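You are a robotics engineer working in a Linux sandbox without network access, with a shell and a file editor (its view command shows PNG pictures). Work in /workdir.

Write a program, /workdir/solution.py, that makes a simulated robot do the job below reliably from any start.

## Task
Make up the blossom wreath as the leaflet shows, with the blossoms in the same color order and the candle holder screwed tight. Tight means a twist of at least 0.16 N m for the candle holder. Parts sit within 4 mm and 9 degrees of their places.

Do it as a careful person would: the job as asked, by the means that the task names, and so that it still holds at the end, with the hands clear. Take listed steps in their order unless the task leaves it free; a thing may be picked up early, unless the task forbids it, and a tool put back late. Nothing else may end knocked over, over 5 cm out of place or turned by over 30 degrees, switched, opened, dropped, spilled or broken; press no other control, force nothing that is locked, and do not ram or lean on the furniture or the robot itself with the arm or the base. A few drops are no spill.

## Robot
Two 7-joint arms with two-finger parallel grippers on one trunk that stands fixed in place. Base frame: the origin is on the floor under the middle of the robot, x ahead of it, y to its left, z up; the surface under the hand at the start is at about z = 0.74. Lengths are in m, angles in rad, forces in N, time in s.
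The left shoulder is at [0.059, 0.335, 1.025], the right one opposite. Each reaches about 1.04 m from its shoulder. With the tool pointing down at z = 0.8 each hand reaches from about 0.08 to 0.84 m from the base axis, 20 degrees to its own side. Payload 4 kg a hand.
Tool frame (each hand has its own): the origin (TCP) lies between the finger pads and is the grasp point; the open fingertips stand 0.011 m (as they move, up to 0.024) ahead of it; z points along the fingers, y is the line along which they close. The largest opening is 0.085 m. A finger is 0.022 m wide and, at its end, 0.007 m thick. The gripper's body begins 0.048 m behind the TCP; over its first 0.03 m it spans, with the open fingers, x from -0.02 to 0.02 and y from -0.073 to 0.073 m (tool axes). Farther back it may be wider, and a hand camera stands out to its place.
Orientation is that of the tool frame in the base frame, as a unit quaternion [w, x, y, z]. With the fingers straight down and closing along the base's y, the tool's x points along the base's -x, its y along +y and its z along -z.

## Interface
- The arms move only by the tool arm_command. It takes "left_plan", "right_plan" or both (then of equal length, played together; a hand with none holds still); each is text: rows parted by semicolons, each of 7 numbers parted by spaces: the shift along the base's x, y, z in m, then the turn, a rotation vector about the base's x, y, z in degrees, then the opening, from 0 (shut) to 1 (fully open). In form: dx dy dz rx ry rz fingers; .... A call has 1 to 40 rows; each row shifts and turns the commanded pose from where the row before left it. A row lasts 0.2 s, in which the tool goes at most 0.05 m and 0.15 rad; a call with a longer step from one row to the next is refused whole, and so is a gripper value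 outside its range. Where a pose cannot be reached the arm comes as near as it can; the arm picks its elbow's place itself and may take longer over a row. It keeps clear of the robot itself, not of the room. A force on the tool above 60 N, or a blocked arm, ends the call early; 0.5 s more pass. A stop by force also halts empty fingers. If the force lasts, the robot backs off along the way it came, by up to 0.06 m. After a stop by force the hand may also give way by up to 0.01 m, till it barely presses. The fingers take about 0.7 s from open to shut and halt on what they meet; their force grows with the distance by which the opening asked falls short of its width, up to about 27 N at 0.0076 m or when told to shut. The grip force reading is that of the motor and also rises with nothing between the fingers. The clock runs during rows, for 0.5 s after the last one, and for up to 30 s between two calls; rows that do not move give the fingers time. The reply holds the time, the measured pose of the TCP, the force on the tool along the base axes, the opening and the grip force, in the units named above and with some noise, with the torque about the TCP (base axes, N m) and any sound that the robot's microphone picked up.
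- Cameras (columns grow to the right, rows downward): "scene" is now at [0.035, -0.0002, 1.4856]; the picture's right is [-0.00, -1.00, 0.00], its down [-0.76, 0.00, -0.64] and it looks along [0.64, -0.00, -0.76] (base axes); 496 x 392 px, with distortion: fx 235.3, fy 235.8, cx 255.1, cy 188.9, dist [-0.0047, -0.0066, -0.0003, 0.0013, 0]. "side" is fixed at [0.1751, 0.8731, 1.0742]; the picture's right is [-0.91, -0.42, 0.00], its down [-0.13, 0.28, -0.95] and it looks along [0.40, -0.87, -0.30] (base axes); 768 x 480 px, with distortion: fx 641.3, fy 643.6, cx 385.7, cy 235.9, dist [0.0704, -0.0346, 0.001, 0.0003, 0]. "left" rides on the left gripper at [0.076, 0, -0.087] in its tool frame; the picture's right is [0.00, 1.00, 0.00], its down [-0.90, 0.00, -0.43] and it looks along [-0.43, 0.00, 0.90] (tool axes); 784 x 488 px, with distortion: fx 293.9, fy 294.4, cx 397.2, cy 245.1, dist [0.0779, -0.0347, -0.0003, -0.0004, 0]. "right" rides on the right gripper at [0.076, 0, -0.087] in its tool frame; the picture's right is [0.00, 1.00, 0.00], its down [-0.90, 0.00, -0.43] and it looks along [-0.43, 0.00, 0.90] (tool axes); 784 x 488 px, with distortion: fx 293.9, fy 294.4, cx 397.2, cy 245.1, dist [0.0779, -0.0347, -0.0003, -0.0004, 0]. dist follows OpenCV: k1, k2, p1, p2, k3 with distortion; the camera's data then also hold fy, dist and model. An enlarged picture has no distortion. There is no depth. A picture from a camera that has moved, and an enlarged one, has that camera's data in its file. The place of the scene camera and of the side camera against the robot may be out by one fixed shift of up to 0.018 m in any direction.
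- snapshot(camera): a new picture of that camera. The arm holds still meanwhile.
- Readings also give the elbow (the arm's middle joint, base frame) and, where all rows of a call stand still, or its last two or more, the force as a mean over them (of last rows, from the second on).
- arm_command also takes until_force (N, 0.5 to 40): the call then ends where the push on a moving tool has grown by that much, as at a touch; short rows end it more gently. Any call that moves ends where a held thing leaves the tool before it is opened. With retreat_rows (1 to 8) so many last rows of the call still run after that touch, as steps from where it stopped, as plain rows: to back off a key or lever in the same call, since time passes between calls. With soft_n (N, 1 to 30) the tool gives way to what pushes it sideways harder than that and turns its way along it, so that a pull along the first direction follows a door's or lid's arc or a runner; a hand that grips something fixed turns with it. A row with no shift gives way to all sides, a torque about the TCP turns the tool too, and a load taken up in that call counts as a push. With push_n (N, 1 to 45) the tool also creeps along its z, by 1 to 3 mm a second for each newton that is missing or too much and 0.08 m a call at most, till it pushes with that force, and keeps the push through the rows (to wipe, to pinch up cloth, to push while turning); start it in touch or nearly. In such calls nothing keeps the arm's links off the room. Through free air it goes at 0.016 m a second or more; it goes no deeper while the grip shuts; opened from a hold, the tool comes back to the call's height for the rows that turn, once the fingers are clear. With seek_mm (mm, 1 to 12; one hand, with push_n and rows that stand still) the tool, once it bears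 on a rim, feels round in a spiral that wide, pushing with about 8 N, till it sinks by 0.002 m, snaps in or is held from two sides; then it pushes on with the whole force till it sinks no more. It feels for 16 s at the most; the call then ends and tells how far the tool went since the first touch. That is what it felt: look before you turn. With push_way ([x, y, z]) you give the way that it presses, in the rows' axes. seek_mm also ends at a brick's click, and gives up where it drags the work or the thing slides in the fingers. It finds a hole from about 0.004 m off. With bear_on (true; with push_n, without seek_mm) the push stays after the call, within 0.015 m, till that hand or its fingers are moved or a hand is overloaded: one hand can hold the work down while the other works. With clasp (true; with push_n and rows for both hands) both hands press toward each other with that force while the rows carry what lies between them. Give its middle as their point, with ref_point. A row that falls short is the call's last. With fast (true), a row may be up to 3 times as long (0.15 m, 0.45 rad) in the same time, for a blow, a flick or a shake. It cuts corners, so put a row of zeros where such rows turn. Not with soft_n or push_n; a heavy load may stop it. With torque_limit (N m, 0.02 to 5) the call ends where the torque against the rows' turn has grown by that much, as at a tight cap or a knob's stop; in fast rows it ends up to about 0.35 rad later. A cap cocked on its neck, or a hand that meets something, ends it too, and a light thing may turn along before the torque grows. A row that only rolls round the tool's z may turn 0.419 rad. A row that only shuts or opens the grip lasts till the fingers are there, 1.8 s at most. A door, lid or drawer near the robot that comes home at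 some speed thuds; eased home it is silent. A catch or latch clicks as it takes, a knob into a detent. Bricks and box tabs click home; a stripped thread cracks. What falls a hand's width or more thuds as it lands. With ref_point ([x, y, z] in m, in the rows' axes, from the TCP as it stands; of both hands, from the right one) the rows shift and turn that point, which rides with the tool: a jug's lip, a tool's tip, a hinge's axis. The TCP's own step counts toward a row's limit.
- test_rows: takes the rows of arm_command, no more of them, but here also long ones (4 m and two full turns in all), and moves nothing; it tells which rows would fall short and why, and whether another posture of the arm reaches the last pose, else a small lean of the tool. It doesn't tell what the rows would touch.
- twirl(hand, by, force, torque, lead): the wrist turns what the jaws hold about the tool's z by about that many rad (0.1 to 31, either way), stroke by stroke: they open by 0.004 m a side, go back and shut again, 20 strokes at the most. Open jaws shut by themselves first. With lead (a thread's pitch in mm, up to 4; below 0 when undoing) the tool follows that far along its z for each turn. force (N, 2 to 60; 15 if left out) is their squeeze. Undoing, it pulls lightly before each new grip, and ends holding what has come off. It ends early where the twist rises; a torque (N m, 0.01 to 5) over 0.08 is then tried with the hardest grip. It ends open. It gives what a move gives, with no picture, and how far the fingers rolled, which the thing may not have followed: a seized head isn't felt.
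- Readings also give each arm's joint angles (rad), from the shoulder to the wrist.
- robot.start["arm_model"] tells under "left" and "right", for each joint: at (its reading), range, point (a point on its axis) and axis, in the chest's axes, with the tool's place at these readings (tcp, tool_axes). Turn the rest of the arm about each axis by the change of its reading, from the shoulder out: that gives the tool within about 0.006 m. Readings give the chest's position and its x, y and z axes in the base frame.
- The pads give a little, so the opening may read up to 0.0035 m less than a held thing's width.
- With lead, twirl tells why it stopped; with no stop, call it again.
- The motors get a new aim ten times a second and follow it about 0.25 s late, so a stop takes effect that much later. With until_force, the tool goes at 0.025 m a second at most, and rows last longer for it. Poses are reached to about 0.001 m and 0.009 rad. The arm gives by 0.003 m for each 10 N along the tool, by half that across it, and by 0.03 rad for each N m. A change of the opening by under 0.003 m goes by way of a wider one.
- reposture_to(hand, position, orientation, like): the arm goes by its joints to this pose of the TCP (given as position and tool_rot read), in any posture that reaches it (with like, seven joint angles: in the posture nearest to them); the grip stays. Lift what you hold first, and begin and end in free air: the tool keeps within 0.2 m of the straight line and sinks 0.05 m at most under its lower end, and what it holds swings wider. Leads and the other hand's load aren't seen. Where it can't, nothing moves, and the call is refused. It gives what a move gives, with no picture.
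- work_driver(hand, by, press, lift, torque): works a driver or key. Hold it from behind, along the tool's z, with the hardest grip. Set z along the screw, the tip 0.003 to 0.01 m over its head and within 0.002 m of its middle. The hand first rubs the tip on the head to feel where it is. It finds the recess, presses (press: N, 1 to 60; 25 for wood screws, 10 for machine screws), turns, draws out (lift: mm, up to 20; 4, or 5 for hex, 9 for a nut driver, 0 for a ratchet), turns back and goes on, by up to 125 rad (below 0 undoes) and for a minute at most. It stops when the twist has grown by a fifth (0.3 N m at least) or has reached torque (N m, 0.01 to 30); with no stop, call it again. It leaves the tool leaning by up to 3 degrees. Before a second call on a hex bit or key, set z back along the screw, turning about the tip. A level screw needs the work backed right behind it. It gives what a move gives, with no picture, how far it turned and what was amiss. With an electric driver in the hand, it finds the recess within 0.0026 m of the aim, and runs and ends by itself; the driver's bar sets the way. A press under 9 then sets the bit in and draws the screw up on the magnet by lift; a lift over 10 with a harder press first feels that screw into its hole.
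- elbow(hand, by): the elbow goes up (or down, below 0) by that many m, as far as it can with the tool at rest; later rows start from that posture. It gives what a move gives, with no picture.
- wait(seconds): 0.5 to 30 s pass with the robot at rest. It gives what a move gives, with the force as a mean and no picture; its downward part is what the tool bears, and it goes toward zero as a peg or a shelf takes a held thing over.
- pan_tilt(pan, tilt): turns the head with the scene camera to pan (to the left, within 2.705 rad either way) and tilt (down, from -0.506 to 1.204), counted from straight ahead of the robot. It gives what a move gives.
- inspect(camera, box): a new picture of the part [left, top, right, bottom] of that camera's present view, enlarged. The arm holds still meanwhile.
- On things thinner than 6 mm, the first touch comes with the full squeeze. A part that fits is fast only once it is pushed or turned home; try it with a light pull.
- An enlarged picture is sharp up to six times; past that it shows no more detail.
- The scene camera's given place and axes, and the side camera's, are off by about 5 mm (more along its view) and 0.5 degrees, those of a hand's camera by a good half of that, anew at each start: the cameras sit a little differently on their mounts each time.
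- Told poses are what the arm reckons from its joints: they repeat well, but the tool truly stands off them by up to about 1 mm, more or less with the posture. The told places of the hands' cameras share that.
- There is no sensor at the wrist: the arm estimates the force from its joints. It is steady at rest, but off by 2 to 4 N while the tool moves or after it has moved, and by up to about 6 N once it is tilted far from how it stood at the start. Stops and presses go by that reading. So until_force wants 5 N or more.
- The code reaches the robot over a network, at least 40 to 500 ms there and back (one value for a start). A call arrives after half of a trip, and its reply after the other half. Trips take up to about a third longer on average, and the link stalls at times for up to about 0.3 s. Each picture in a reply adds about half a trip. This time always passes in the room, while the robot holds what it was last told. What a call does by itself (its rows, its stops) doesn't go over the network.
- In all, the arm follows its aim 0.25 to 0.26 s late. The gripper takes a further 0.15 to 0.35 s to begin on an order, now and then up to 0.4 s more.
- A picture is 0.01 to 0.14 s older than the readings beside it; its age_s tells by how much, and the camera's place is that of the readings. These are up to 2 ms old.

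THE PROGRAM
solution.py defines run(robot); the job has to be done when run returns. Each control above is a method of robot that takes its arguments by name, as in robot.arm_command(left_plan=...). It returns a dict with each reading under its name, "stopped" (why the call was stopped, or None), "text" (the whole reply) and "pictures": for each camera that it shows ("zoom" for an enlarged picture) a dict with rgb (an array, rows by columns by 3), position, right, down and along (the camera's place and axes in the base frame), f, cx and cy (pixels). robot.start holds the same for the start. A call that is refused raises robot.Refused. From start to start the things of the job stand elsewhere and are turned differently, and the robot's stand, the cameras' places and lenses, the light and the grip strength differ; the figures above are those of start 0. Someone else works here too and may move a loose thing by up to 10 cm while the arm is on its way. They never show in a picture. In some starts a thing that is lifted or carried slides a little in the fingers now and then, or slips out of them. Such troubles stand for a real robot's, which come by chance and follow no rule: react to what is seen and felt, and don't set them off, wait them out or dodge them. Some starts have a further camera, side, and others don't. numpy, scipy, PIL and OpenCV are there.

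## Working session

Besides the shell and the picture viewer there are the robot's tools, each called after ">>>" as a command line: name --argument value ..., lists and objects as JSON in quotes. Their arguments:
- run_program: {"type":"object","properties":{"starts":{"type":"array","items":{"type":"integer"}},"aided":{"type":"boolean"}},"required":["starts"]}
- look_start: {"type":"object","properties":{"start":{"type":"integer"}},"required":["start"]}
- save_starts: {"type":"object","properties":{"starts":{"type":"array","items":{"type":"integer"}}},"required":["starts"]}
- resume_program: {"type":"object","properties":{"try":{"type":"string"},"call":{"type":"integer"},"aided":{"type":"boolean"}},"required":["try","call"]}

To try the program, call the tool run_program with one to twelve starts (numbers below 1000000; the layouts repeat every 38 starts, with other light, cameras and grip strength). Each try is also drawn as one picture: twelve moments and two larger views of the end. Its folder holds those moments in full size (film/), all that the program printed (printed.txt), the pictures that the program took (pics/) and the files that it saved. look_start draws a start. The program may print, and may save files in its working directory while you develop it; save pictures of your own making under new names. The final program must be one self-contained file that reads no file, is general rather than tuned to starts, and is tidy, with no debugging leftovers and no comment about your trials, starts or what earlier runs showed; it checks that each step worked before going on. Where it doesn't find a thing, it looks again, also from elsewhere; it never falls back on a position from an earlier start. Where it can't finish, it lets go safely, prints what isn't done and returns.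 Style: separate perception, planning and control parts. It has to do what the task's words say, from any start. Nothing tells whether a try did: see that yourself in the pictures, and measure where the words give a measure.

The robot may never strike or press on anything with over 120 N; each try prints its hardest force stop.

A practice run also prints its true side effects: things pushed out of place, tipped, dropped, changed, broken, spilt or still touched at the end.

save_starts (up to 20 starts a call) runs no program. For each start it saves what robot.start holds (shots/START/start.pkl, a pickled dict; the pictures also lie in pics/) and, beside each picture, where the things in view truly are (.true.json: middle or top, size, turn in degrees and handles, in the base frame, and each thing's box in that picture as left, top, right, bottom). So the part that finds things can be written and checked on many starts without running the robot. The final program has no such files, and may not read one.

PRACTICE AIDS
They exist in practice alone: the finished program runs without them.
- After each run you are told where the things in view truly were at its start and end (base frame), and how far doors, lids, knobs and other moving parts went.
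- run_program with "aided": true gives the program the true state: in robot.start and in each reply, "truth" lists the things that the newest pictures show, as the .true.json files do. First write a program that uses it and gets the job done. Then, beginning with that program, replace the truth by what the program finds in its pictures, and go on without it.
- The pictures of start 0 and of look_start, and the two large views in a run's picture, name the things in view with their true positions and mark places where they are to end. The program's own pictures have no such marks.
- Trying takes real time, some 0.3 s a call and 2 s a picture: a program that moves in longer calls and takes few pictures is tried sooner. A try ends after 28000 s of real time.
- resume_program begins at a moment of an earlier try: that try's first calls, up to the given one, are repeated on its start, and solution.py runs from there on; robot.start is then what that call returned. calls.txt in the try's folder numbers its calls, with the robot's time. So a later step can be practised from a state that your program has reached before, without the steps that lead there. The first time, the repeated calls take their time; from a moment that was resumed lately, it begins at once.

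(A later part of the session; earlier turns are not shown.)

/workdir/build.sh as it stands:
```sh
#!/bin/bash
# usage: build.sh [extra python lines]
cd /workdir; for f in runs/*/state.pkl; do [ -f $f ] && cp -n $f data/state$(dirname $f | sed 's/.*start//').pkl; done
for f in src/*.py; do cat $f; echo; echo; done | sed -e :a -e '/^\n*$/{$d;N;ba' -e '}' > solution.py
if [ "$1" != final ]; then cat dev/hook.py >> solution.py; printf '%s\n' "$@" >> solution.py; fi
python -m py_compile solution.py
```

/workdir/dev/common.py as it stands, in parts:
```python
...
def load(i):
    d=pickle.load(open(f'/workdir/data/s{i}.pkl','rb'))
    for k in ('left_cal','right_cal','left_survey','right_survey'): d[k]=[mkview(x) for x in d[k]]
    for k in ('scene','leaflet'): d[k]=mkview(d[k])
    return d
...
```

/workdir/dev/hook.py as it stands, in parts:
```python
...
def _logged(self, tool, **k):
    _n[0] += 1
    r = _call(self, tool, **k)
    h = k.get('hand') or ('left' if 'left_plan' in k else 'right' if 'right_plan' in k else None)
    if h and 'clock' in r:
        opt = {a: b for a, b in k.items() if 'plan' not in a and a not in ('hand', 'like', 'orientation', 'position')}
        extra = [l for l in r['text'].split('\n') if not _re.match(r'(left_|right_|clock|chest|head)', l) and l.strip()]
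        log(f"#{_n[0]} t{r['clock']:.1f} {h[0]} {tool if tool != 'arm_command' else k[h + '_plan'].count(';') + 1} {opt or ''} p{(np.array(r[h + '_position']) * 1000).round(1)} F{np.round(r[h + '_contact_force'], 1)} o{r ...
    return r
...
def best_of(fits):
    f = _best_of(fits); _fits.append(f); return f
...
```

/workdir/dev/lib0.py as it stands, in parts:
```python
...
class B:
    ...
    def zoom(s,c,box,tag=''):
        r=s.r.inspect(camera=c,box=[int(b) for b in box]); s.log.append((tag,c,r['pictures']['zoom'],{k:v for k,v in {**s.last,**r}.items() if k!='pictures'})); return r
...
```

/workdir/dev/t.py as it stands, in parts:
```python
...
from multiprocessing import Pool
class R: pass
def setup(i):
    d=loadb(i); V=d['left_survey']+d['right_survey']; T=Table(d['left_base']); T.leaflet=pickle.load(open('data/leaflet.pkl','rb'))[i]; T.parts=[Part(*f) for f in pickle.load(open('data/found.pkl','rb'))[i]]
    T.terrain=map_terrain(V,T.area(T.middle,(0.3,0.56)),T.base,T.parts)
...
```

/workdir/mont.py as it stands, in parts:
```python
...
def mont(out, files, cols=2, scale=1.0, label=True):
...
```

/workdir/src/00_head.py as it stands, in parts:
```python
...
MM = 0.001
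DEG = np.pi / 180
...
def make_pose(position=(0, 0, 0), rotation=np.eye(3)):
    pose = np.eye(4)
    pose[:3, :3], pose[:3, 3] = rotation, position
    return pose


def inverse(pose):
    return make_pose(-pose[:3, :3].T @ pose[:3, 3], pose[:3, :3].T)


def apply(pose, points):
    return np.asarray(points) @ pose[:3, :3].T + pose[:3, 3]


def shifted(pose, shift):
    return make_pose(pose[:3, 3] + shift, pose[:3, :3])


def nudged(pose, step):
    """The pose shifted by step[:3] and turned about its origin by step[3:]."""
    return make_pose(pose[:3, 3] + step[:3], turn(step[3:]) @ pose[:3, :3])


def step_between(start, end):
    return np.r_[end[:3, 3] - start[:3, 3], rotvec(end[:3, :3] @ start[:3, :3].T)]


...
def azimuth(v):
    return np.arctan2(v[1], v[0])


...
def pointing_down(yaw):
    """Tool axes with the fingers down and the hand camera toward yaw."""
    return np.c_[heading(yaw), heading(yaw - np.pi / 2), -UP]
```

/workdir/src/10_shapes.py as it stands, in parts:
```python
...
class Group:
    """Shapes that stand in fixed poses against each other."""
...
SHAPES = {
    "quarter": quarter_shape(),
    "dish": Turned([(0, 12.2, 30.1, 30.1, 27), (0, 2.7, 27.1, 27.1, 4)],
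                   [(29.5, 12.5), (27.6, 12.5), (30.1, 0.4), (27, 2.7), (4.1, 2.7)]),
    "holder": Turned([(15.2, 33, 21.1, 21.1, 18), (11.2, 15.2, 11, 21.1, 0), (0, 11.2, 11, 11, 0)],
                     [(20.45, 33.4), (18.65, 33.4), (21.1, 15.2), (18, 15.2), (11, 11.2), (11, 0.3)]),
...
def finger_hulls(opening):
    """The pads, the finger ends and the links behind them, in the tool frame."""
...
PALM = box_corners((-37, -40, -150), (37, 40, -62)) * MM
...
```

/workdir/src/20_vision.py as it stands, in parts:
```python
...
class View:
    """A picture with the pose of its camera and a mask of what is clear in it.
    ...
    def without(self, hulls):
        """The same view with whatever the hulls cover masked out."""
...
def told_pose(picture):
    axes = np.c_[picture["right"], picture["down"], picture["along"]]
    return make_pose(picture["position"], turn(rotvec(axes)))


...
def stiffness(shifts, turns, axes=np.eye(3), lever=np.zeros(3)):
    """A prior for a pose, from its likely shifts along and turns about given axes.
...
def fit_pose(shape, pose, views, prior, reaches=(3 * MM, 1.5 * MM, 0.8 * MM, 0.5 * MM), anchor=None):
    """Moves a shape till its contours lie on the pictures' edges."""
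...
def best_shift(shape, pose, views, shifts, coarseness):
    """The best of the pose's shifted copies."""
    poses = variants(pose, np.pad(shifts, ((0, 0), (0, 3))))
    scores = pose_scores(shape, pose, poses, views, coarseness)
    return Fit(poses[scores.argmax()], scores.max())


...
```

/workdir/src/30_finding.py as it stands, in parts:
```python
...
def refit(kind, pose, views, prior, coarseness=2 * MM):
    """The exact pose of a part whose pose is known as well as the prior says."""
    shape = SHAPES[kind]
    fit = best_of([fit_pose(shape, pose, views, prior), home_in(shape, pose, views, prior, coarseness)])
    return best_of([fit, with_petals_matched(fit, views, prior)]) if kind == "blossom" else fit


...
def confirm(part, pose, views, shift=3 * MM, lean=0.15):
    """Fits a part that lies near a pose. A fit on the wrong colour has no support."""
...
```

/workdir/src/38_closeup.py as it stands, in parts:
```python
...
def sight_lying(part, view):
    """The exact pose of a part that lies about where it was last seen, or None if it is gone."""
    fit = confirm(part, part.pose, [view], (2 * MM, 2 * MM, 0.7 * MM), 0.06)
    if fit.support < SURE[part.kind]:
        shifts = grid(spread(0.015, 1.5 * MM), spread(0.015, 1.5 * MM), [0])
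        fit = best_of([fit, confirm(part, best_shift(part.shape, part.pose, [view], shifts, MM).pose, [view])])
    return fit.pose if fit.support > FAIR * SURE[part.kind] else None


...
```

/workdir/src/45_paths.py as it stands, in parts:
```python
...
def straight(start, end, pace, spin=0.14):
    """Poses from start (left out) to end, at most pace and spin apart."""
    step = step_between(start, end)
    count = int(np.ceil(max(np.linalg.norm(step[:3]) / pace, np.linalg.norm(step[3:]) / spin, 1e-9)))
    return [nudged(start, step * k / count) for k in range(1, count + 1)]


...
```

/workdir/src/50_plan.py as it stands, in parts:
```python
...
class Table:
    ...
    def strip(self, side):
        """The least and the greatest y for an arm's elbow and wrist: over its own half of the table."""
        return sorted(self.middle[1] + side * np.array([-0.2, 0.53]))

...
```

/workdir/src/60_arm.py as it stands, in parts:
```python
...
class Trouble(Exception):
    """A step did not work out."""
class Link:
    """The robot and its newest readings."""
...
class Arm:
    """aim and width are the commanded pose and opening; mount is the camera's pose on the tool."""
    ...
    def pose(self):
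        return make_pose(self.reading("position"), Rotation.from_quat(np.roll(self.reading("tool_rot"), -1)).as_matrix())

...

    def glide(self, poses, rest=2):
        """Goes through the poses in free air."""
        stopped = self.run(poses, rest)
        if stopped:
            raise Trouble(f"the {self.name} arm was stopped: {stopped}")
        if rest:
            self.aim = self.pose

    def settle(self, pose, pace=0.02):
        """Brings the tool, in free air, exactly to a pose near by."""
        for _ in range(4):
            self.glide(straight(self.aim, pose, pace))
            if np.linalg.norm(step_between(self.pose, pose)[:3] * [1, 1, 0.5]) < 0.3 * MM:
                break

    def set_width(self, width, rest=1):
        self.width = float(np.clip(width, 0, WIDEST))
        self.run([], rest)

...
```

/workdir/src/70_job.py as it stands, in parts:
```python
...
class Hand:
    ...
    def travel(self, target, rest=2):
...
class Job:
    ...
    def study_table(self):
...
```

View /workdir/runs/010_start4/film.png

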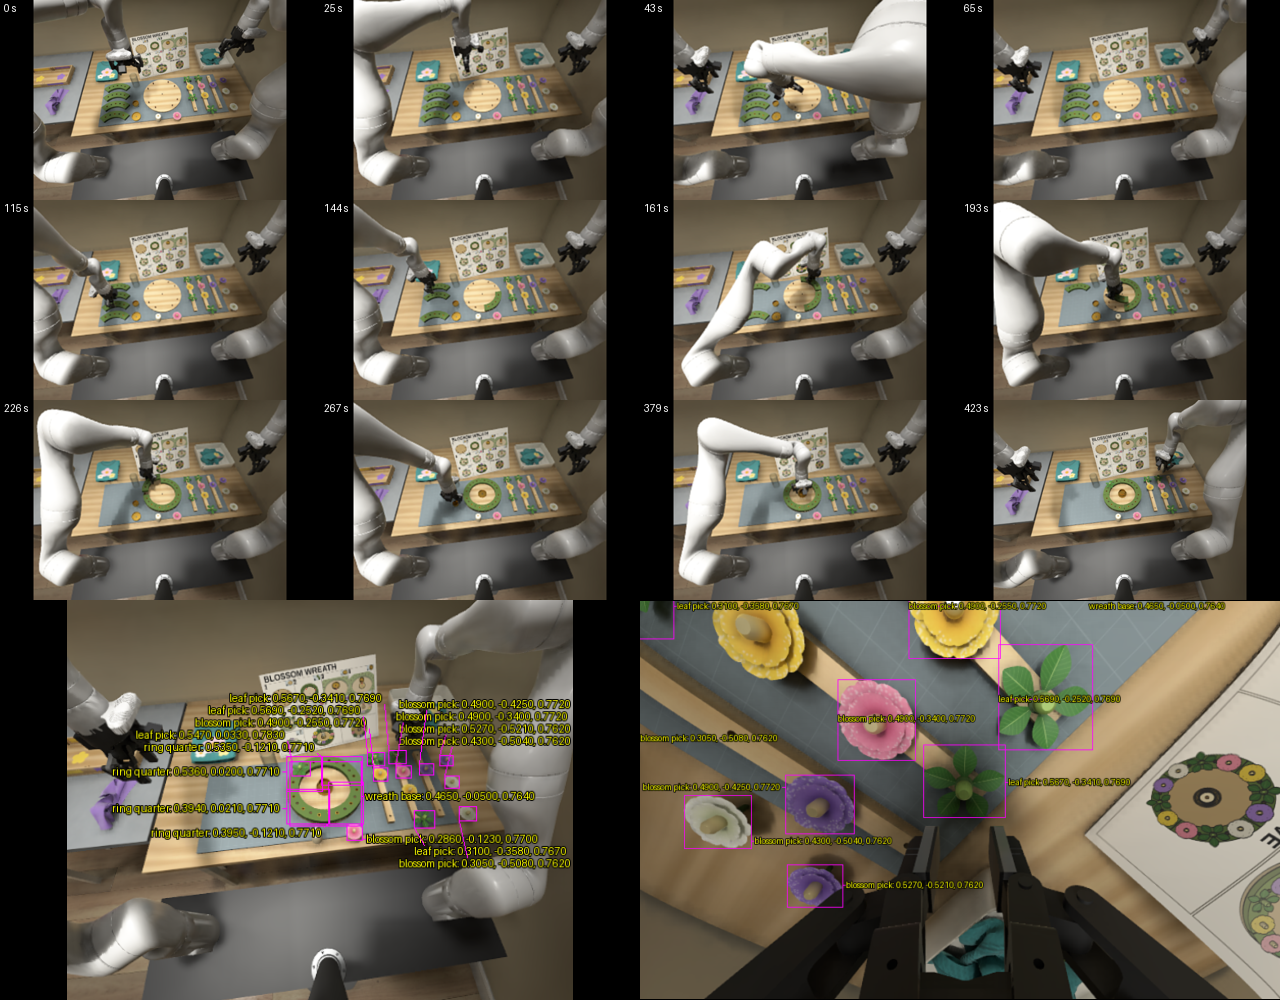

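```bash
cd /workdir && cat mont.py; cat > dev/show.py <<'E'
import sys,glob,cv2; sys.path.insert(0,'/workdir')
from mont import mont
d=glob.glob(f'/workdir/runs/{sys.argv[1]}*')[0]; ims=[]
for n in sys.argv[2:]:
    for f in sorted(glob.glob(f'{d}/{int(n):04d}_*.jpg')) or sorted(glob.glob(f'{d}/pics/{int(n):03d}_*.png')):
        im=cv2.resize(cv2.imread(f),(500,311),interpolation=cv2.INTER_AREA); cv2.putText(im,f.split('/')[-1][:-4],(3,14),0,0.5,(255,255,255),1); ims.append(im[...,::-1])
mont('/workdir/v/a.png',ims,3)
E
python dev/show.py 010 56 127 145 166 177
```

```text
import sys
from PIL import Image, ImageDraw
def mont(out, files, cols=2, scale=1.0, label=True):
    ims=[Image.open(f).convert('RGB') if isinstance(f,str) else (f if isinstance(f,Image.Image) else Image.fromarray(f)) for f in files]
    ims=[im.resize((int(im.width*scale),int(im.height*scale)),Image.LANCZOS) for im in ims]
    w=max(i.width for i in ims); h=max(i.height for i in ims)
    rows=(len(ims)+cols-1)//cols
    W=Image.new('RGB',(w*cols,h*rows))
    for j,im in enumerate(ims):
        W.paste(im,((j%cols)*w,(j//cols)*h))
        if label and isinstance(files[j],str): ImageDraw.Draw(W).text(((j%cols)*w+2,(j//cols)*h+2),files[j].split('/')[-1],fill=(255,0,0))
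    W.save(out)
if __name__=='__main__':
    mont(sys.argv[1],sys.argv[4:],int(sys.argv[2]),float(sys.argv[3]))
```

View /workdir/v/a.png

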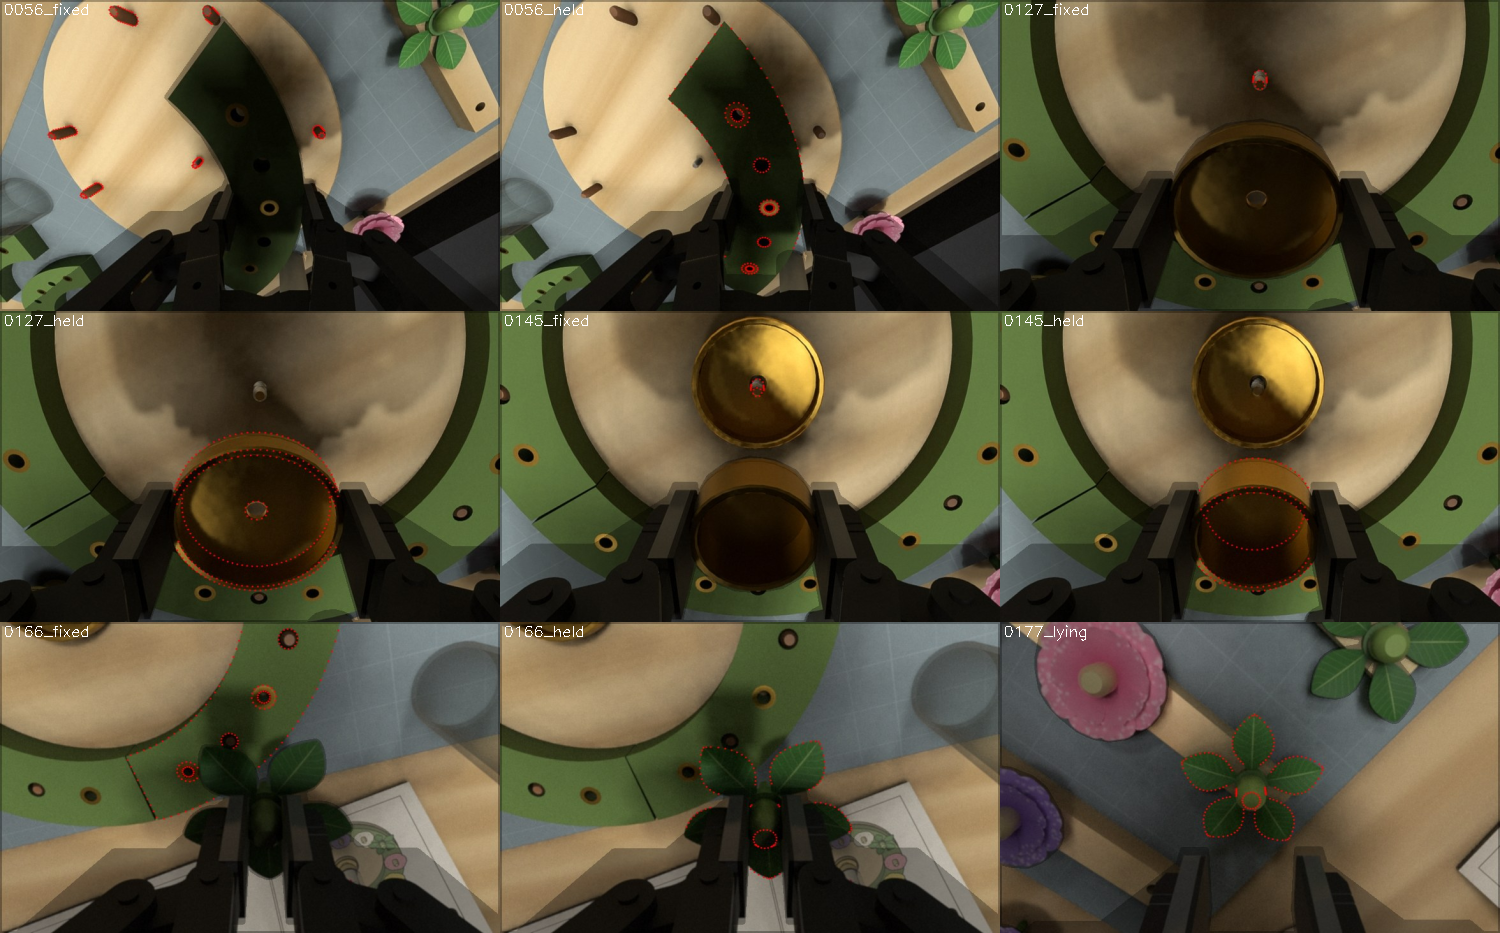

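```bash
cd /workdir && ./build.sh "$(cat <<'E'
def run(robot):
    job=Job(robot); job.study_table(); h=job.hands[0]; a=h.arm
    T=make_pose([0.43,0.2,0.95],pointing_down(-1.5)); h.travel(T)
    def go(d,rest=2):
        a.run(straight(a.aim,shifted(a.aim,np.array(d)*MM),0.0025),rest); return (step_between(a.aim,a.pose)[:3]/MM).round(1).tolist()
    print('down',[go([0,0,-5]) for k in range(10)])
    print('none',[go([0,0,0.001]) for k in range(5)])
    print('x.3',[go([0.3,0,0]) for k in range(8)])
    print('updown',[go([0,0,15*(-1)**k]) for k in range(8)])
    print('down rest6',[go([0,0,-5],8) for k in range(5)])
E
)"
```

```text
(no output)
```

>>> run_program --starts '[4]' --aided true

```text
start 4: the program ran to its end; ended at 72 s after 37 calls; force stops 0; side effects: none; picture: runs/011_start4/film.png
truly, at the start (base frame, m): wreath base middle [0.465, -0.05, 0.764], turned -90.0 degrees; ring quarter middle [0.338, 0.275, 0.757], turned 0.0 degrees; ring quarter middle [0.414, 0.275, 0.757], turned 0.0 degrees; ring quarter middle [0.49, 0.275, 0.757], turned 0.0 degrees; ring quarter middle [0.566, 0.275, 0.757], turned 0.0 degrees; blossom pick middle [0.286, -0.123, 0.77], turned -174.0 degrees; leaf pick middle [0.31, -0.358, 0.767], turned 34.0 degrees; blossom pick middle [0.43, -0.504, 0.762], turned -104.0 degrees; blossom pick middle [0.527, -0.521, 0.762], turned -34.0 degrees; leaf pick middle [0.413, -0.254, 0.769], turned 26.0 degrees; blossom pick middle [0.49, -0.255, 0.772], turned 55.0 degrees; blossom pick middle [0.49, -0.34, 0.772], turned 84.0 degrees; leaf pick middle [0.569, -0.252, 0.769], turned 113.0 degrees; blossom pick middle [0.305, -0.508, 0.762], turned -115.0 degrees; blossom pick middle [0.49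, -0.425, 0.772], turned 171.0 degrees; leaf pick middle [0.567, -0.341, 0.769], turned -160.0 degrees
truly, at the end (base frame, m): wreath base middle [0.465, -0.05, 0.764], turned -90.0 degrees; ring quarter middle [0.338, 0.275, 0.757], turned 0.0 degrees; ring quarter middle [0.414, 0.275, 0.757], turned 0.0 degrees; ring quarter middle [0.49, 0.275, 0.757], turned 0.0 degrees; ring quarter middle [0.566, 0.275, 0.757], turned 0.0 degrees; blossom pick middle [0.286, -0.123, 0.77], turned -174.0 degrees; leaf pick middle [0.31, -0.358, 0.767], turned 34.0 degrees; blossom pick middle [0.43, -0.504, 0.762], turned -104.0 degrees; blossom pick middle [0.527, -0.521, 0.762], turned -34.0 degrees; leaf pick middle [0.413, -0.254, 0.769], turned 26.0 degrees; blossom pick middle [0.49, -0.255, 0.772], turned 55.0 degrees; blossom pick middle [0.49, -0.34, 0.772], turned 84.0 degrees; leaf pick middle [0.569, -0.252, 0.769], turned 113.0 degrees; blossom pick middle [0.305, -0.508, 0.762], turned -115.0 degrees; blossom pick middle [0.49, -0.425, 0.772], turned 171.0 degrees; leaf pick middle [0.567, -0.341, 0.769], turned -160.0 degrees
down [[0.0, 0.1, -0.6], [0.0, -0.2, -0.3], [0.0, -0.1, -0.6], [0.2, 0.0, -0.9], [-0.2, -0.1, -0.7], [-0.1, 0.0, -1.2], [0.2, -0.4, -1.0], [0.1, -0.3, -1.2], [0.6, 0.2, -1.3], [0.1, 0.1, -1.2]]
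none [[0.1, 0.1, -1.1], [0.1, 0.1, -1.1], [0.1, 0.1, -1.1], [0.1, 0.1, -1.1], [0.1, 0.1, -1.1]]
x.3 [[-0.2, 0.1, -1.1], [0.2, 0.2, -1.3], [-0.0, 0.2, -1.2], [-0.4, 0.2, -1.2], [0.5, 0.2, -1.1], [0.2, 0.2, -1.0], [-0.1, 0.2, -1.0], [0.6, -0.1, -1.2]]
updown [[0.3, 0.2, -1.8], [0.1, 0.1, -1.3], [-0.0, 0.4, -1.3], [0.1, 0.0, -1.3], [0.2, 0.2, -1.8], [0.6, 0.0, -1.5], [0.2, 0.0, -1.5], [0.4, -0.1, -1.7]]
down rest6 [[0.3, -0.2, -1.8], [0.1, 0.0, -1.5], [0.5, -0.2, -1.7], [-0.0, -0.1, -2.2], [0.1, -0.1, -1.8]]
```

```bash
cd /workdir && python - <<'E'
s=open('src/60_arm.py').read()
a=s.index('    def glide('); b=s.index('    def set_width')
s=s[:a]+'''    def glide(self, poses, rest=2):
        """Goes through the poses in free air. At rest, a lasting miss is taken up into the aim."""
        stopped = self.run(poses, rest)
        if stopped:
            raise Trouble(f"the {self.name} arm was stopped: {stopped}")
        if rest:
            miss = step_between(self.aim, self.pose)
            self.aim = nudged(self.aim, miss * (1 if np.linalg.norm(miss[:3]) > 1.5 * MM else 0.35))

    def settle(self, pose, pace=0.02):
        """Brings the tool, in free air, exactly to a pose near by."""
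        for _ in range(3):
            self.glide(straight(self.aim, pose, pace))
            if np.linalg.norm(step_between(self.pose, pose)[:3]) < 1.5 * MM:
                return
        raise Trouble(f"the {self.name} arm falls short")

'''+s[b:]
open('src/60_arm.py','w').write(s)
s=open('src/38_closeup.py').read()
s=s.replace("fit = confirm(part, part.pose, [view], (2 * MM, 2 * MM, 0.7 * MM), 0.06)","prior = stiffness((2 * MM, 2 * MM, 0.7 * MM), 0.06, lever=part.middle - part.pose[:3, 3])\n    fit = refit(part.kind, part.pose, [view], prior)")
s=s.replace("fit = best_of([fit, confirm(part, best_shift(part.shape, part.pose, [view], shifts, MM).pose, [view])])","moved = best_shift(part.shape, part.pose, [view], shifts, MM).pose\n        fit = best_of([fit, refit(part.kind, moved, [view], prior / 6)])")
open('src/38_closeup.py','w').write(s)
s=open('dev/hook.py').read()
s=s.replace("(left_|right_|clock|chest|head)","(left_|right_|clock|chest|head|left joints|right joints)").replace("' | '.join(extra)[:400]","' | '.join(extra).replace(': the force on the tool changed by as much as was asked','').replace('; the commanded pose now lies on the row\\'s line, as far along as the tool got','')[:400]")
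open('dev/hook.py','w').write(s)
E
./build.sh "$(cat <<'E'
def run(robot):
    def show(t,r): print(t,r['stopped'],'j7 %.3f'%r['left_joint angles'][6],'Tz',r['left_ft_torque'][2],[l for l in r['text'].split('\n') if 'sound' in l or 'rolled' in l or 'mean' in l])
    show('close',robot.arm_command(left_plan='0 0 0 0 0 0 0;0 0 0 0 0 0 0'))
    for k in range(12):
        show(k,robot.arm_command(left_plan='0 0 0 0 0 -0.7 0;0 0 0 0 0 0 0;0 0 0 0 0 0 0'))
    for k in range(10):
        show(k,robot.arm_command(left_plan='0 0 0 0 0 -4 0;0 0 0 0 0 0 0;0 0 0 0 0 0 0'))
    robot.arm_command(left_plan='0 0 0 0 0 0 0.7;0 0 0.04 0 0 0 0.7')
E
)"
```

```text
(no output)
```

>>> resume_program --try "010_start4" --call 151 --aided true

```text
start 4: the program ran to its end; ended at 412 s after 24 calls; force stops 0; side effects: none; picture: runs/012_start4/film.png
truly, at the start (base frame, m): wreath base middle [0.465, -0.05, 0.764], turned -90.0 degrees; ring quarter middle [0.338, 0.275, 0.757], turned 0.0 degrees; ring quarter middle [0.414, 0.275, 0.757], turned 0.0 degrees; ring quarter middle [0.49, 0.275, 0.757], turned 0.0 degrees; ring quarter middle [0.566, 0.275, 0.757], turned 0.0 degrees; blossom pick middle [0.286, -0.123, 0.77], turned -174.0 degrees; leaf pick middle [0.31, -0.358, 0.767], turned 34.0 degrees; blossom pick middle [0.43, -0.504, 0.762], turned -104.0 degrees; blossom pick middle [0.527, -0.521, 0.762], turned -34.0 degrees; leaf pick middle [0.413, -0.254, 0.769], turned 26.0 degrees; blossom pick middle [0.49, -0.255, 0.772], turned 55.0 degrees; blossom pick middle [0.49, -0.34, 0.772], turned 84.0 degrees; leaf pick middle [0.569, -0.252, 0.769], turned 113.0 degrees; blossom pick middle [0.305, -0.508, 0.762], turned -115.0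 degrees; blossom pick middle [0.49, -0.425, 0.772], turned 171.0 degrees; leaf pick middle [0.567, -0.341, 0.769], turned -160.0 degrees
truly, at the end (base frame, m): wreath base middle [0.466, -0.05, 0.764], turned -91.0 degrees; ring quarter middle [0.396, 0.022, 0.771], turned 134.0 degrees; ring quarter middle [0.394, -0.119, 0.771], turned -136.0 degrees; ring quarter middle [0.535, -0.122, 0.771], turned -46.0 degrees; ring quarter middle [0.538, 0.019, 0.771], turned 44.0 degrees; blossom pick middle [0.286, -0.123, 0.77], turned -174.0 degrees; leaf pick middle [0.31, -0.358, 0.767], turned 34.0 degrees; blossom pick middle [0.43, -0.504, 0.762], turned -104.0 degrees; blossom pick middle [0.527, -0.521, 0.762], turned -34.0 degrees; leaf pick middle [0.413, -0.254, 0.769], turned 26.0 degrees; blossom pick middle [0.49, -0.255, 0.772], turned 55.0 degrees; blossom pick middle [0.49, -0.34, 0.772], turned 84.0 degrees; leaf pick middle [0.569, -0.252, 0.769], turned 113.0 degrees; blossom pick middle [0.305, -0.508, 0.762], turned -115.0 degrees; blossom pick middle [0.49, -0.425, 0.772], turned 171.0 degrees; leaf pick middle [0.567, -0.341, 0.769], turned -160.0 degrees
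close None j7 1.876 Tz 0.05 ['left_mean force: [1.07, -1.46, -0.36]', 'right_mean force: [1.61, -0.52, -0.26]']
0 None j7 1.880 Tz 0.03 ['left_mean force: [0.55, -1.24, 0.39]', 'right_mean force: [1.83, -1.18, -0.98]']
1 None j7 1.888 Tz 0.24 ['left_mean force: [0.44, -0.7, 0.0]', 'right_mean force: [2.31, -0.76, -0.05]']
2 None j7 1.901 Tz 0.0 ['left_mean force: [0.26, -1.22, 0.53]', 'right_mean force: [1.89, -0.99, 0.43]']
3 None j7 1.909 Tz 0.42 ['left_mean force: [0.08, -0.51, -0.24]', 'right_mean force: [1.73, -0.12, -0.39]']
4 None j7 1.918 Tz 0.47 ['left_mean force: [-0.22, 0.17, 0.03]', 'right_mean force: [2.21, 0.35, -1.23]']
5 None j7 1.929 Tz 0.42 ['left_mean force: [0.16, -0.47, 0.87]', 'right_mean force: [2.97, -0.77, -2.29]']
6 None j7 1.937 Tz 0.2 ['left_mean force: [1.05, -0.26, 0.54]', 'right_mean force: [3.74, -0.74, -2.17]']
7 None j7 1.950 Tz 0.32 ['left_mean force: [0.54, -1.17, 1.04]', 'right_mean force: [3.0, -0.92, -1.85]']
8 None j7 1.958 Tz 0.21 ['left_mean force: [0.59, -0.69, 1.38]', 'right_mean force: [3.1, 0.07, -1.29]']
9 None j7 1.969 Tz 0.35 ['left_mean force: [0.47, -0.9, 2.42]', 'right_mean force: [2.42, -0.44, -1.37]']
10 None j7 1.976 Tz 0.44 ['left_mean force: [0.41, -0.73, 1.98]', 'right_mean force: [2.06, 0.48, -0.7]']
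11 None j7 1.986 Tz 0.08 ['left_mean force: [0.32, -1.21, 1.44]', 'right_mean force: [1.83, 0.05, -0.2]']
0 None j7 2.049 Tz 0.24 ['left_mean force: [-0.01, -0.07, 0.93]', 'right_mean force: [1.5, 0.27, -0.35]']
1 None j7 2.110 Tz 0.54 ['left_mean force: [1.53, -1.86, 0.57]', 'right_mean force: [1.87, 0.04, -0.14]']
2 None j7 2.175 Tz 0.05 ['left_mean force: [-0.81, -0.36, -0.13]', 'right_mean force: [2.27, 0.15, -0.23]']
3 None j7 2.236 Tz 0.3 ['left_mean force: [-0.25, -1.94, 0.87]', 'right_mean force: [1.71, -0.22, 0.78]']
4 None j7 2.299 Tz 0.33 ['left_mean force: [-0.59, -0.48, -0.74]', 'right_mean force: [1.83, -1.56, 0.14]']
5 None j7 2.361 Tz 0.24 ['left_mean force: [1.73, -0.72, -0.18]', 'right_mean force: [2.08, -1.38, 0.02]']
6 None j7 2.428 Tz -0.02 ['left_mean force: [0.86, -1.38, -0.21]', 'right_mean force: [1.88, -1.66, 0.03]']
7 None j7 2.485 Tz 0.26 ['left_mean force: [3.45, -1.3, 0.18]', 'right_mean force: [2.67, -1.54, 0.75]']
8 None j7 2.529 Tz 0.4 ['left_mean force: [-1.55, 0.34, 1.78]', 'right_mean force: [2.99, -1.9, -0.97]']
9 None j7 2.595 Tz 0.7 ['left_mean force: [1.21, -1.45, -0.55]', 'right_mean force: [3.52, -1.85, -0.13]']
```

```bash
cd /workdir && ./build.sh "$(cat <<'E'
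def run(robot):
    def tz(n=6):
        v=[robot.wait(seconds=0.5)['left_ft_torque'][2] for _ in range(n)]; return '%.2f(%.2f)'%(np.mean(v),np.std(v))
    r=robot.start; print(r['left_joint angles'][6],r['left_opening'],'free',tz(12))
    n=int((r['left_joint angles'][6]+2.7)/DEG/20)
    r=robot.arm_command(left_plan=';'.join(['0 0 0 0 0 20 0.62']*n))
    r=robot.arm_command(left_plan='0 0 0 0 0 0 0;0 0 0 0 0 0 0'); print('closed',tz(12))
    for k in range(28):
        r=robot.arm_command(left_plan='0 0 0 0 0 -5 0;0 0 0 0 0 -5 0')
        s=[l for l in r['text'].split('\n') if 'sound' in l or 'hear' in l or 'stopped' in l]
        print((k+1)*10,tz(),s or '',end='; ')
        if k%2: 
            t=robot.snapshot(camera='scene')['truth']; b=[x for x in t if 'base' in str(x.get('name',x))]; print('base',b and b[0].get('yaw'))
    robot.arm_command(left_plan='0 0 0 0 0 0 0.7;0 0 0.04 0 0 0 0.7')
E
)"
```

```text
(no output)
```

>>> resume_program --try "010_start4" --call 150 --aided true

```text
start 4: the program ran to its end; ended at 621 s after 237 calls; force stops 0; side effects: none; picture: runs/013_start4/film.png
truly, at the start (base frame, m): wreath base middle [0.465, -0.05, 0.764], turned -90.0 degrees; ring quarter middle [0.338, 0.275, 0.757], turned 0.0 degrees; ring quarter middle [0.414, 0.275, 0.757], turned 0.0 degrees; ring quarter middle [0.49, 0.275, 0.757], turned 0.0 degrees; ring quarter middle [0.566, 0.275, 0.757], turned 0.0 degrees; blossom pick middle [0.286, -0.123, 0.77], turned -174.0 degrees; leaf pick middle [0.31, -0.358, 0.767], turned 34.0 degrees; blossom pick middle [0.43, -0.504, 0.762], turned -104.0 degrees; blossom pick middle [0.527, -0.521, 0.762], turned -34.0 degrees; leaf pick middle [0.413, -0.254, 0.769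], turned 26.0 degrees; blossom pick middle [0.49, -0.255, 0.772], turned 55.0 degrees; blossom pick middle [0.49, -0.34, 0.772], turned 84.0 degrees; leaf pick middle [0.569, -0.252, 0.769], turned 113.0 degrees; blossom pick middle [0.305, -0.508, 0.762], turned -115.0 degrees; blossom pick middle [0.49, -0.425, 0.772], turned 171.0 degrees; leaf pick middle [0.567, -0.341, 0.769], turned -160.0 degrees
truly, at the end (base frame, m): wreath base middle [0.465, -0.05, 0.764], turned -96.0 degrees; ring quarter middle [0.401, 0.028, 0.771], turned 130.0 degrees; ring quarter middle [0.388, -0.114, 0.771], turned -140.0 degrees; ring quarter middle [0.529, -0.126, 0.771], turned -51.0 degrees; ring quarter middle [0.542, 0.014, 0.771], turned 40.0 degrees; blossom pick middle [0.286, -0.123, 0.77], turned -174.0 degrees; leaf pick middle [0.31, -0.358, 0.767], turned 34.0 degrees; blossom pick middle [0.43, -0.504, 0.762], turned -104.0 degrees; blossom pick middle [0.527, -0.521, 0.762], turned -34.0 degrees; leaf pick middle [0.413, -0.254, 0.769], turned 26.0 degrees; blossom pick middle [0.49, -0.255, 0.772], turned 55.0 degrees; blossom pick middle [0.49, -0.34, 0.772], turned 84.0 degrees; leaf pick middle [0.569, -0.252, 0.769], turned 113.0 degrees; blossom pick middle [0.305, -0.508, 0.762], turned -115.0 degrees; blossom pick middle [0.49, -0.425, 0.772], turned 171.0 degrees; leaf pick middle [0.567, -0.341, 0.769], turned -160.0 degrees
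2.866 0.0608 free 0.08(0.09)
closed 0.02(0.07)
10 0.13(0.06) ; 20 -0.10(0.03) ; base -90.0
30 0.07(0.02) ; 40 0.22(0.02) ; base -90.0
50 0.11(0.02) ; 60 0.11(0.07) ; base -90.0
70 -0.02(0.02) ; 80 0.01(0.10) ; base -90.0
90 0.01(0.09) ; 100 0.02(0.10) ; base -90.0
110 0.02(0.10) ; 120 0.07(0.04) ; base -90.0
130 0.02(0.05) ; 140 0.03(0.11) ; base -90.0
150 0.05(0.07) ; 160 0.02(0.06) ; base -90.0
170 0.00(0.11) ; 180 0.06(0.12) ; base -91.0
190 0.16(0.11) ; 200 0.28(0.14) ; base -96.0
210 -0.05(0.06) ; 220 -0.14(0.12) ; base -96.0
230 0.17(0.13) ; 240 -0.04(0.12) ; base -96.0
250 -0.32(0.24) ; 260 0.16(0.07) ; base -96.0
270 -0.03(0.18) ; 280 0.10(0.12) ; base -96.0
```

```bash
cd /workdir && ./build.sh "$(cat <<'E'
def run(robot):
    def ex(r): return [l for l in r['text'].split('\n') if not _re.match(r'(left_|right_|clock|chest|head|left joints|right joints|truth)', l) and l.strip()]
    r=robot.start
    n=int((r['left_joint angles'][6]+2.7)/DEG/20)
    r=robot.arm_command(left_plan=';'.join(['0 0 0 0 0 20 0.62']*n))
    r=robot.arm_command(left_plan='0 0 0 0 0 0 0;0 0 0 0 0 0 0')
    r=robot.arm_command(left_plan=';'.join(['0 0 0 0 0 -10 0']*14)); out=[]
    for k in range(36):
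        r=robot.arm_command(left_plan='0 0 0 0 0 -1.25 0;0 0 0 0 0 -1.25 0'); e=ex(r)
        q=robot.snapshot(camera='left'); out.append(q)
        print(140+(k+1)*2.5,'%.2f'%r['left_ft_torque'][2],e or '',end='; ')
    _pk.dump(out,open('seq.pkl','wb'))
    robot.arm_command(left_plan='0 0 0 0 0 0 0.7;0 0 0.04 0 0 0 0.7')
    robot.inspect(camera='left',box=[300,220,500,345])
E
)"
```

```text
(no output)
```

>>> resume_program --try "010_start4" --call 150 --aided true

```text
start 4: the program ran to its end; ended at 415 s after 77 calls; force stops 0; side effects: none; picture: runs/014_start4/film.png
truly, at the start (base frame, m): wreath base middle [0.465, -0.05, 0.764], turned -90.0 degrees; ring quarter middle [0.338, 0.275, 0.757], turned 0.0 degrees; ring quarter middle [0.414, 0.275, 0.757], turned 0.0 degrees; ring quarter middle [0.49, 0.275, 0.757], turned 0.0 degrees; ring quarter middle [0.566, 0.275, 0.757], turned 0.0 degrees; blossom pick middle [0.286, -0.123, 0.77], turned -174.0 degrees; leaf pick middle [0.31, -0.358, 0.767], turned 34.0 degrees; blossom pick middle [0.43, -0.504, 0.762], turned -104.0 degrees; blossom pick middle [0.527, -0.521, 0.762], turned -34.0 degrees; leaf pick middle [0.413, -0.254, 0.769], turned 26.0 degrees; blossom pick middle [0.49, -0.255, 0.772], turned 55.0 degrees; blossom pick middle [0.49, -0.34, 0.772], turned 84.0 degrees; leaf pick middle [0.569, -0.252, 0.769], turned 113.0 degrees; blossom pick middle [0.305, -0.508, 0.762], turned -115.0 degrees; blossom pick middle [0.49, -0.425, 0.772], turned 171.0 degrees; leaf pick middle [0.567, -0.341, 0.769], turned -160.0 degrees
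truly, at the end (base frame, m): wreath base middle [0.465, -0.05, 0.764], turned -94.0 degrees; ring quarter middle [0.399, 0.026, 0.771], turned 131.0 degrees; ring quarter middle [0.389, -0.115, 0.771], turned -139.0 degrees; ring quarter middle [0.529, -0.125, 0.771], turned -50.0 degrees; ring quarter middle [0.54, 0.015, 0.771], turned 41.0 degrees; blossom pick middle [0.286, -0.123, 0.77], turned -174.0 degrees; leaf pick middle [0.31, -0.358, 0.767], turned 34.0 degrees; blossom pick middle [0.43, -0.504, 0.762], turned -104.0 degrees; blossom pick middle [0.527, -0.521, 0.762], turned -34.0 degrees; leaf pick middle [0.413, -0.254, 0.769], turned 26.0 degrees; blossom pick middle [0.49, -0.255, 0.772], turned 55.0 degrees; blossom pick middle [0.49, -0.34, 0.772], turned 84.0 degrees; leaf pick middle [0.569, -0.252, 0.769], turned 113.0 degrees; blossom pick middle [0.305, -0.508, 0.762], turned -115.0 degrees; blossom pick middle [0.49, -0.425, 0.772], turned 171.0 degrees; leaf pick middle [0.567, -0.341, 0.769], turned -160.0 degrees
142.5 0.10 ; 145.0 0.13 ; 147.5 -0.03 ; 150.0 0.02 ; 152.5 0.02 ; 155.0 0.21 ; 157.5 0.20 ; 160.0 0.24 ; 162.5 0.22 ; 165.0 0.03 ; 167.5 0.35 ; 170.0 0.13 ; 172.5 -0.02 ; 175.0 0.39 ; 177.5 0.23 ; 180.0 0.29 ; 182.5 0.52 ; 185.0 0.55 ; 187.5 0.31 ; 190.0 0.37 ; 192.5 0.65 ; 195.0 0.38 ; 197.5 0.24 ; 200.0 0.21 ; 202.5 0.48 ; 205.0 0.30 ; 207.5 0.28 ; 210.0 0.16 ; 212.5 0.44 ; 215.0 0.17 ; 217.5 0.10 ; 220.0 0.40 ; 222.5 0.61 ; 225.0 0.63 ; 227.5 0.44 ; 230.0 0.65 ;
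```

```bash
cd /workdir && cat > dev/t2.py <<'E'
exec(open('dev/common.py').read())
S=pickle.load(open('runs/014_start4/seq.pkl','rb')); st=pickle.load(open('data/state4.pkl','rb')); base=st[0]; mount=st[6][0][0]
G=Group([(SHAPES['quarter'],s[2]) for s in st[5][:4]]); ims=[]; o=[]
for k,q in enumerate(S):
    T=make_pose(q['left_position'],Rotation.from_quat(np.roll(q['left_tool_rot'],-1)).as_matrix())
    v=View(q['pictures']['left'],T@mount).without([apply(T,h) for h in finger_hulls(0.04)+[PALM]])
    f=fit_pose(G,base,[v],stiffness((2*MM,2*MM,MM),(1e-4,1e-4,0.05))); base=f.pose
    o.append((round(azimuth(T[:3,0])/DEG,1),round(azimuth(base[:3,0])/DEG,2),round(q['left_opening']*1000,1),q['left_ft_torque'][2]))
    if k%7==0: ims.append(cv2.resize(np.clip(v.rgb[230:420,300:495]*2.,0,255).astype(np.uint8),None,fx=2.4,fy=2.4,interpolation=cv2.INTER_CUBIC))
print(' '.join('%.1f/%.2f/%.1f/%.2f'%x for x in o))
z=sorted(glob.glob('runs/014_start4/pics/*zoom.png'))[-1]; ims[-1]=np.clip(cv2.imread(z)[:456,160:628,::-1]*1.6,0,255).astype(np.uint8)
mont('v/a.png',ims,3)
E
python dev/t2.py
```

```text
Traceback (most recent call last):
  File "/workdir/dev/t2.py", line 5, in <module>
    T=make_pose(q['left_position'],Rotation.from_quat(np.roll(q['left_tool_rot'],-1)).as_matrix())
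                ~^^^^^^^^^^^^^^^^^
KeyError: 'left_position'
```

View /workdir/v/a.png

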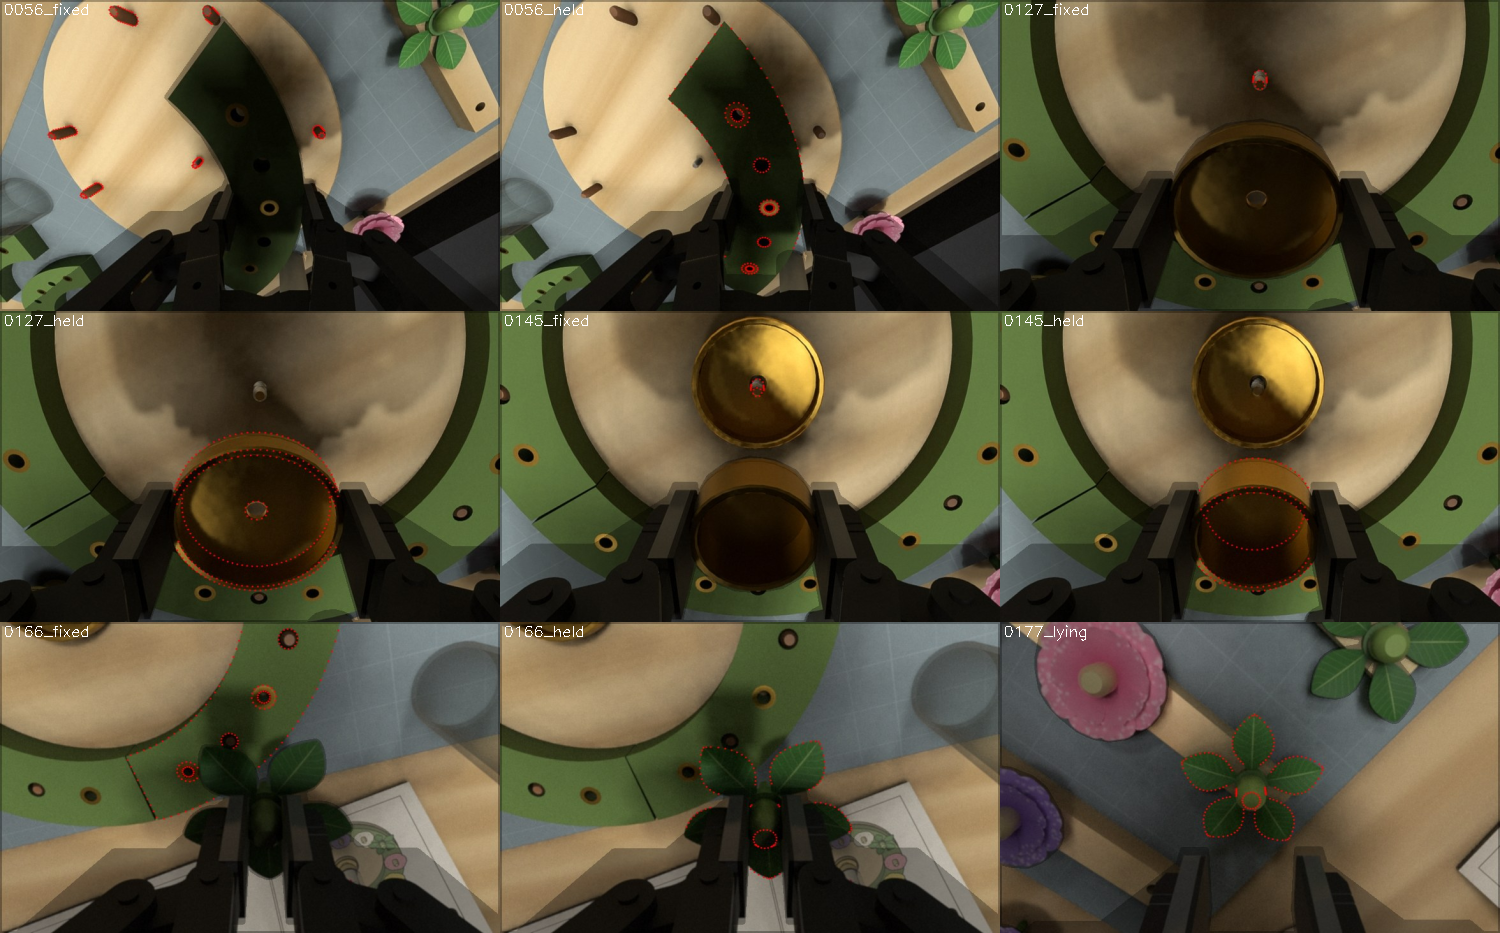

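```bash
cd /workdir && python - <<'E'
s=open('dev/t2.py').read()
s=s.replace("    T=make_pose(q['left_position'],Rotation.from_quat(np.roll(q['left_tool_rot'],-1)).as_matrix())","    T=told_pose(q['pictures']['left'])@inverse(M0)")
s=s.replace("G=Group","class R: pass\nr=R(); r.start=pickle.load(open('shots/4/start.pkl','rb')); M0=Arm(Link(r),'left').mount\nG=Group")
s=s.replace(",round(q['left_opening']*1000,1),q['left_ft_torque'][2]","").replace("%.1f/%.2f/%.1f/%.2f","%.1f/%.2f")
open('dev/t2.py','w').write(s)
E
python dev/t2.py
```

```text
-82.4/0.16 -84.8/0.05 -87.2/-0.03 -89.7/-0.01 -92.4/-0.00 -94.7/-0.02 -97.5/-0.04 -99.8/-0.04 -102.1/-0.02 -104.7/-0.02 -107.1/-0.04 -109.6/-0.05 -112.0/-0.18 -114.4/-0.27 -116.9/-0.33 -119.0/-0.51 -121.9/-0.94 -124.3/-1.49 -126.9/-2.14 -128.9/-2.57 -132.0/-3.35 -134.4/-3.52 -136.9/-3.88 -139.1/-4.00 -141.9/-4.09 -144.3/-4.12 -146.8/-4.15 -149.9/-4.18 -152.2/-4.19 -154.5/-4.17 -157.5/-4.16 -159.3/-4.19 -161.4/-4.22 -163.7/-4.26 -166.4/-4.29 -169.1/-4.27
```

View /workdir/v/a.png

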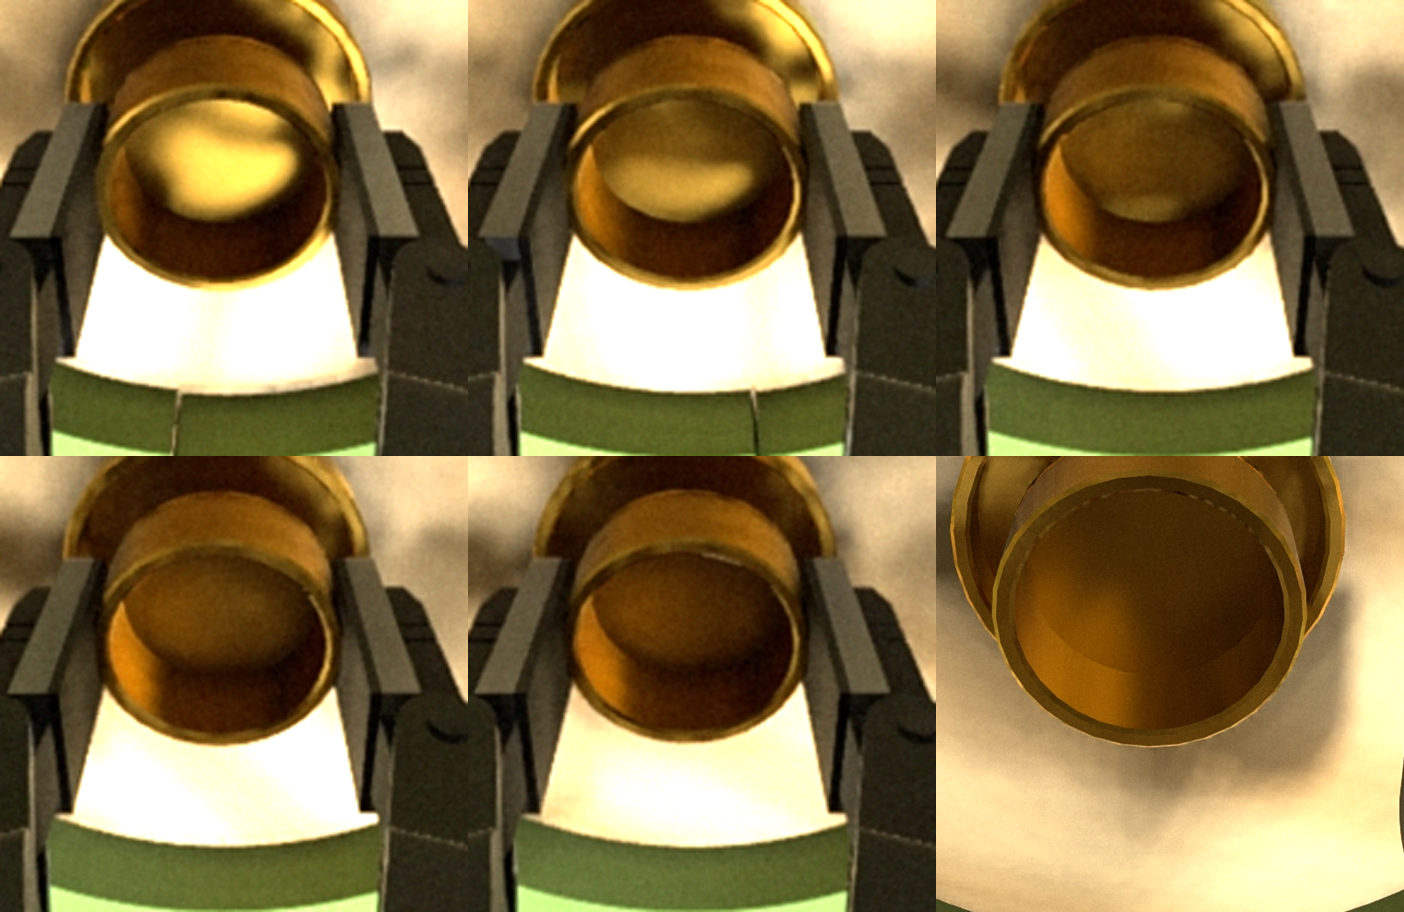

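```bash
cd /workdir && ./build.sh "$(cat <<'E'
def run(robot):
    r=robot.start
    n=int((r['left_joint angles'][6]+2.7)/DEG/20)
    r=robot.arm_command(left_plan=';'.join(['0 0 0 0 0 20 0.62']*n))
    r=robot.arm_command(left_plan='0 0 0 0 0 0 0;0 0 0 0 0 0 0')
    r=robot.arm_command(left_plan=';'.join(['0 0 0 0 0 -10 0']*10)); out=[]
    for k in range(44):
        r=robot.arm_command(left_plan='0 0 0 0 0 -3 0')
        q=robot.inspect(camera='left',box=[330,245,465,345]); out.append((q['pictures']['zoom'],r))
    _pk.dump(out,open('seq.pkl','wb')); print([k for k in r if 'left' not in k and 'right' not in k])
    robot.arm_command(left_plan='0 0 0 0 0 0 0.7;0 0 0.04 0 0 0 0.7')
E
)"
```

```text
(no output)
```

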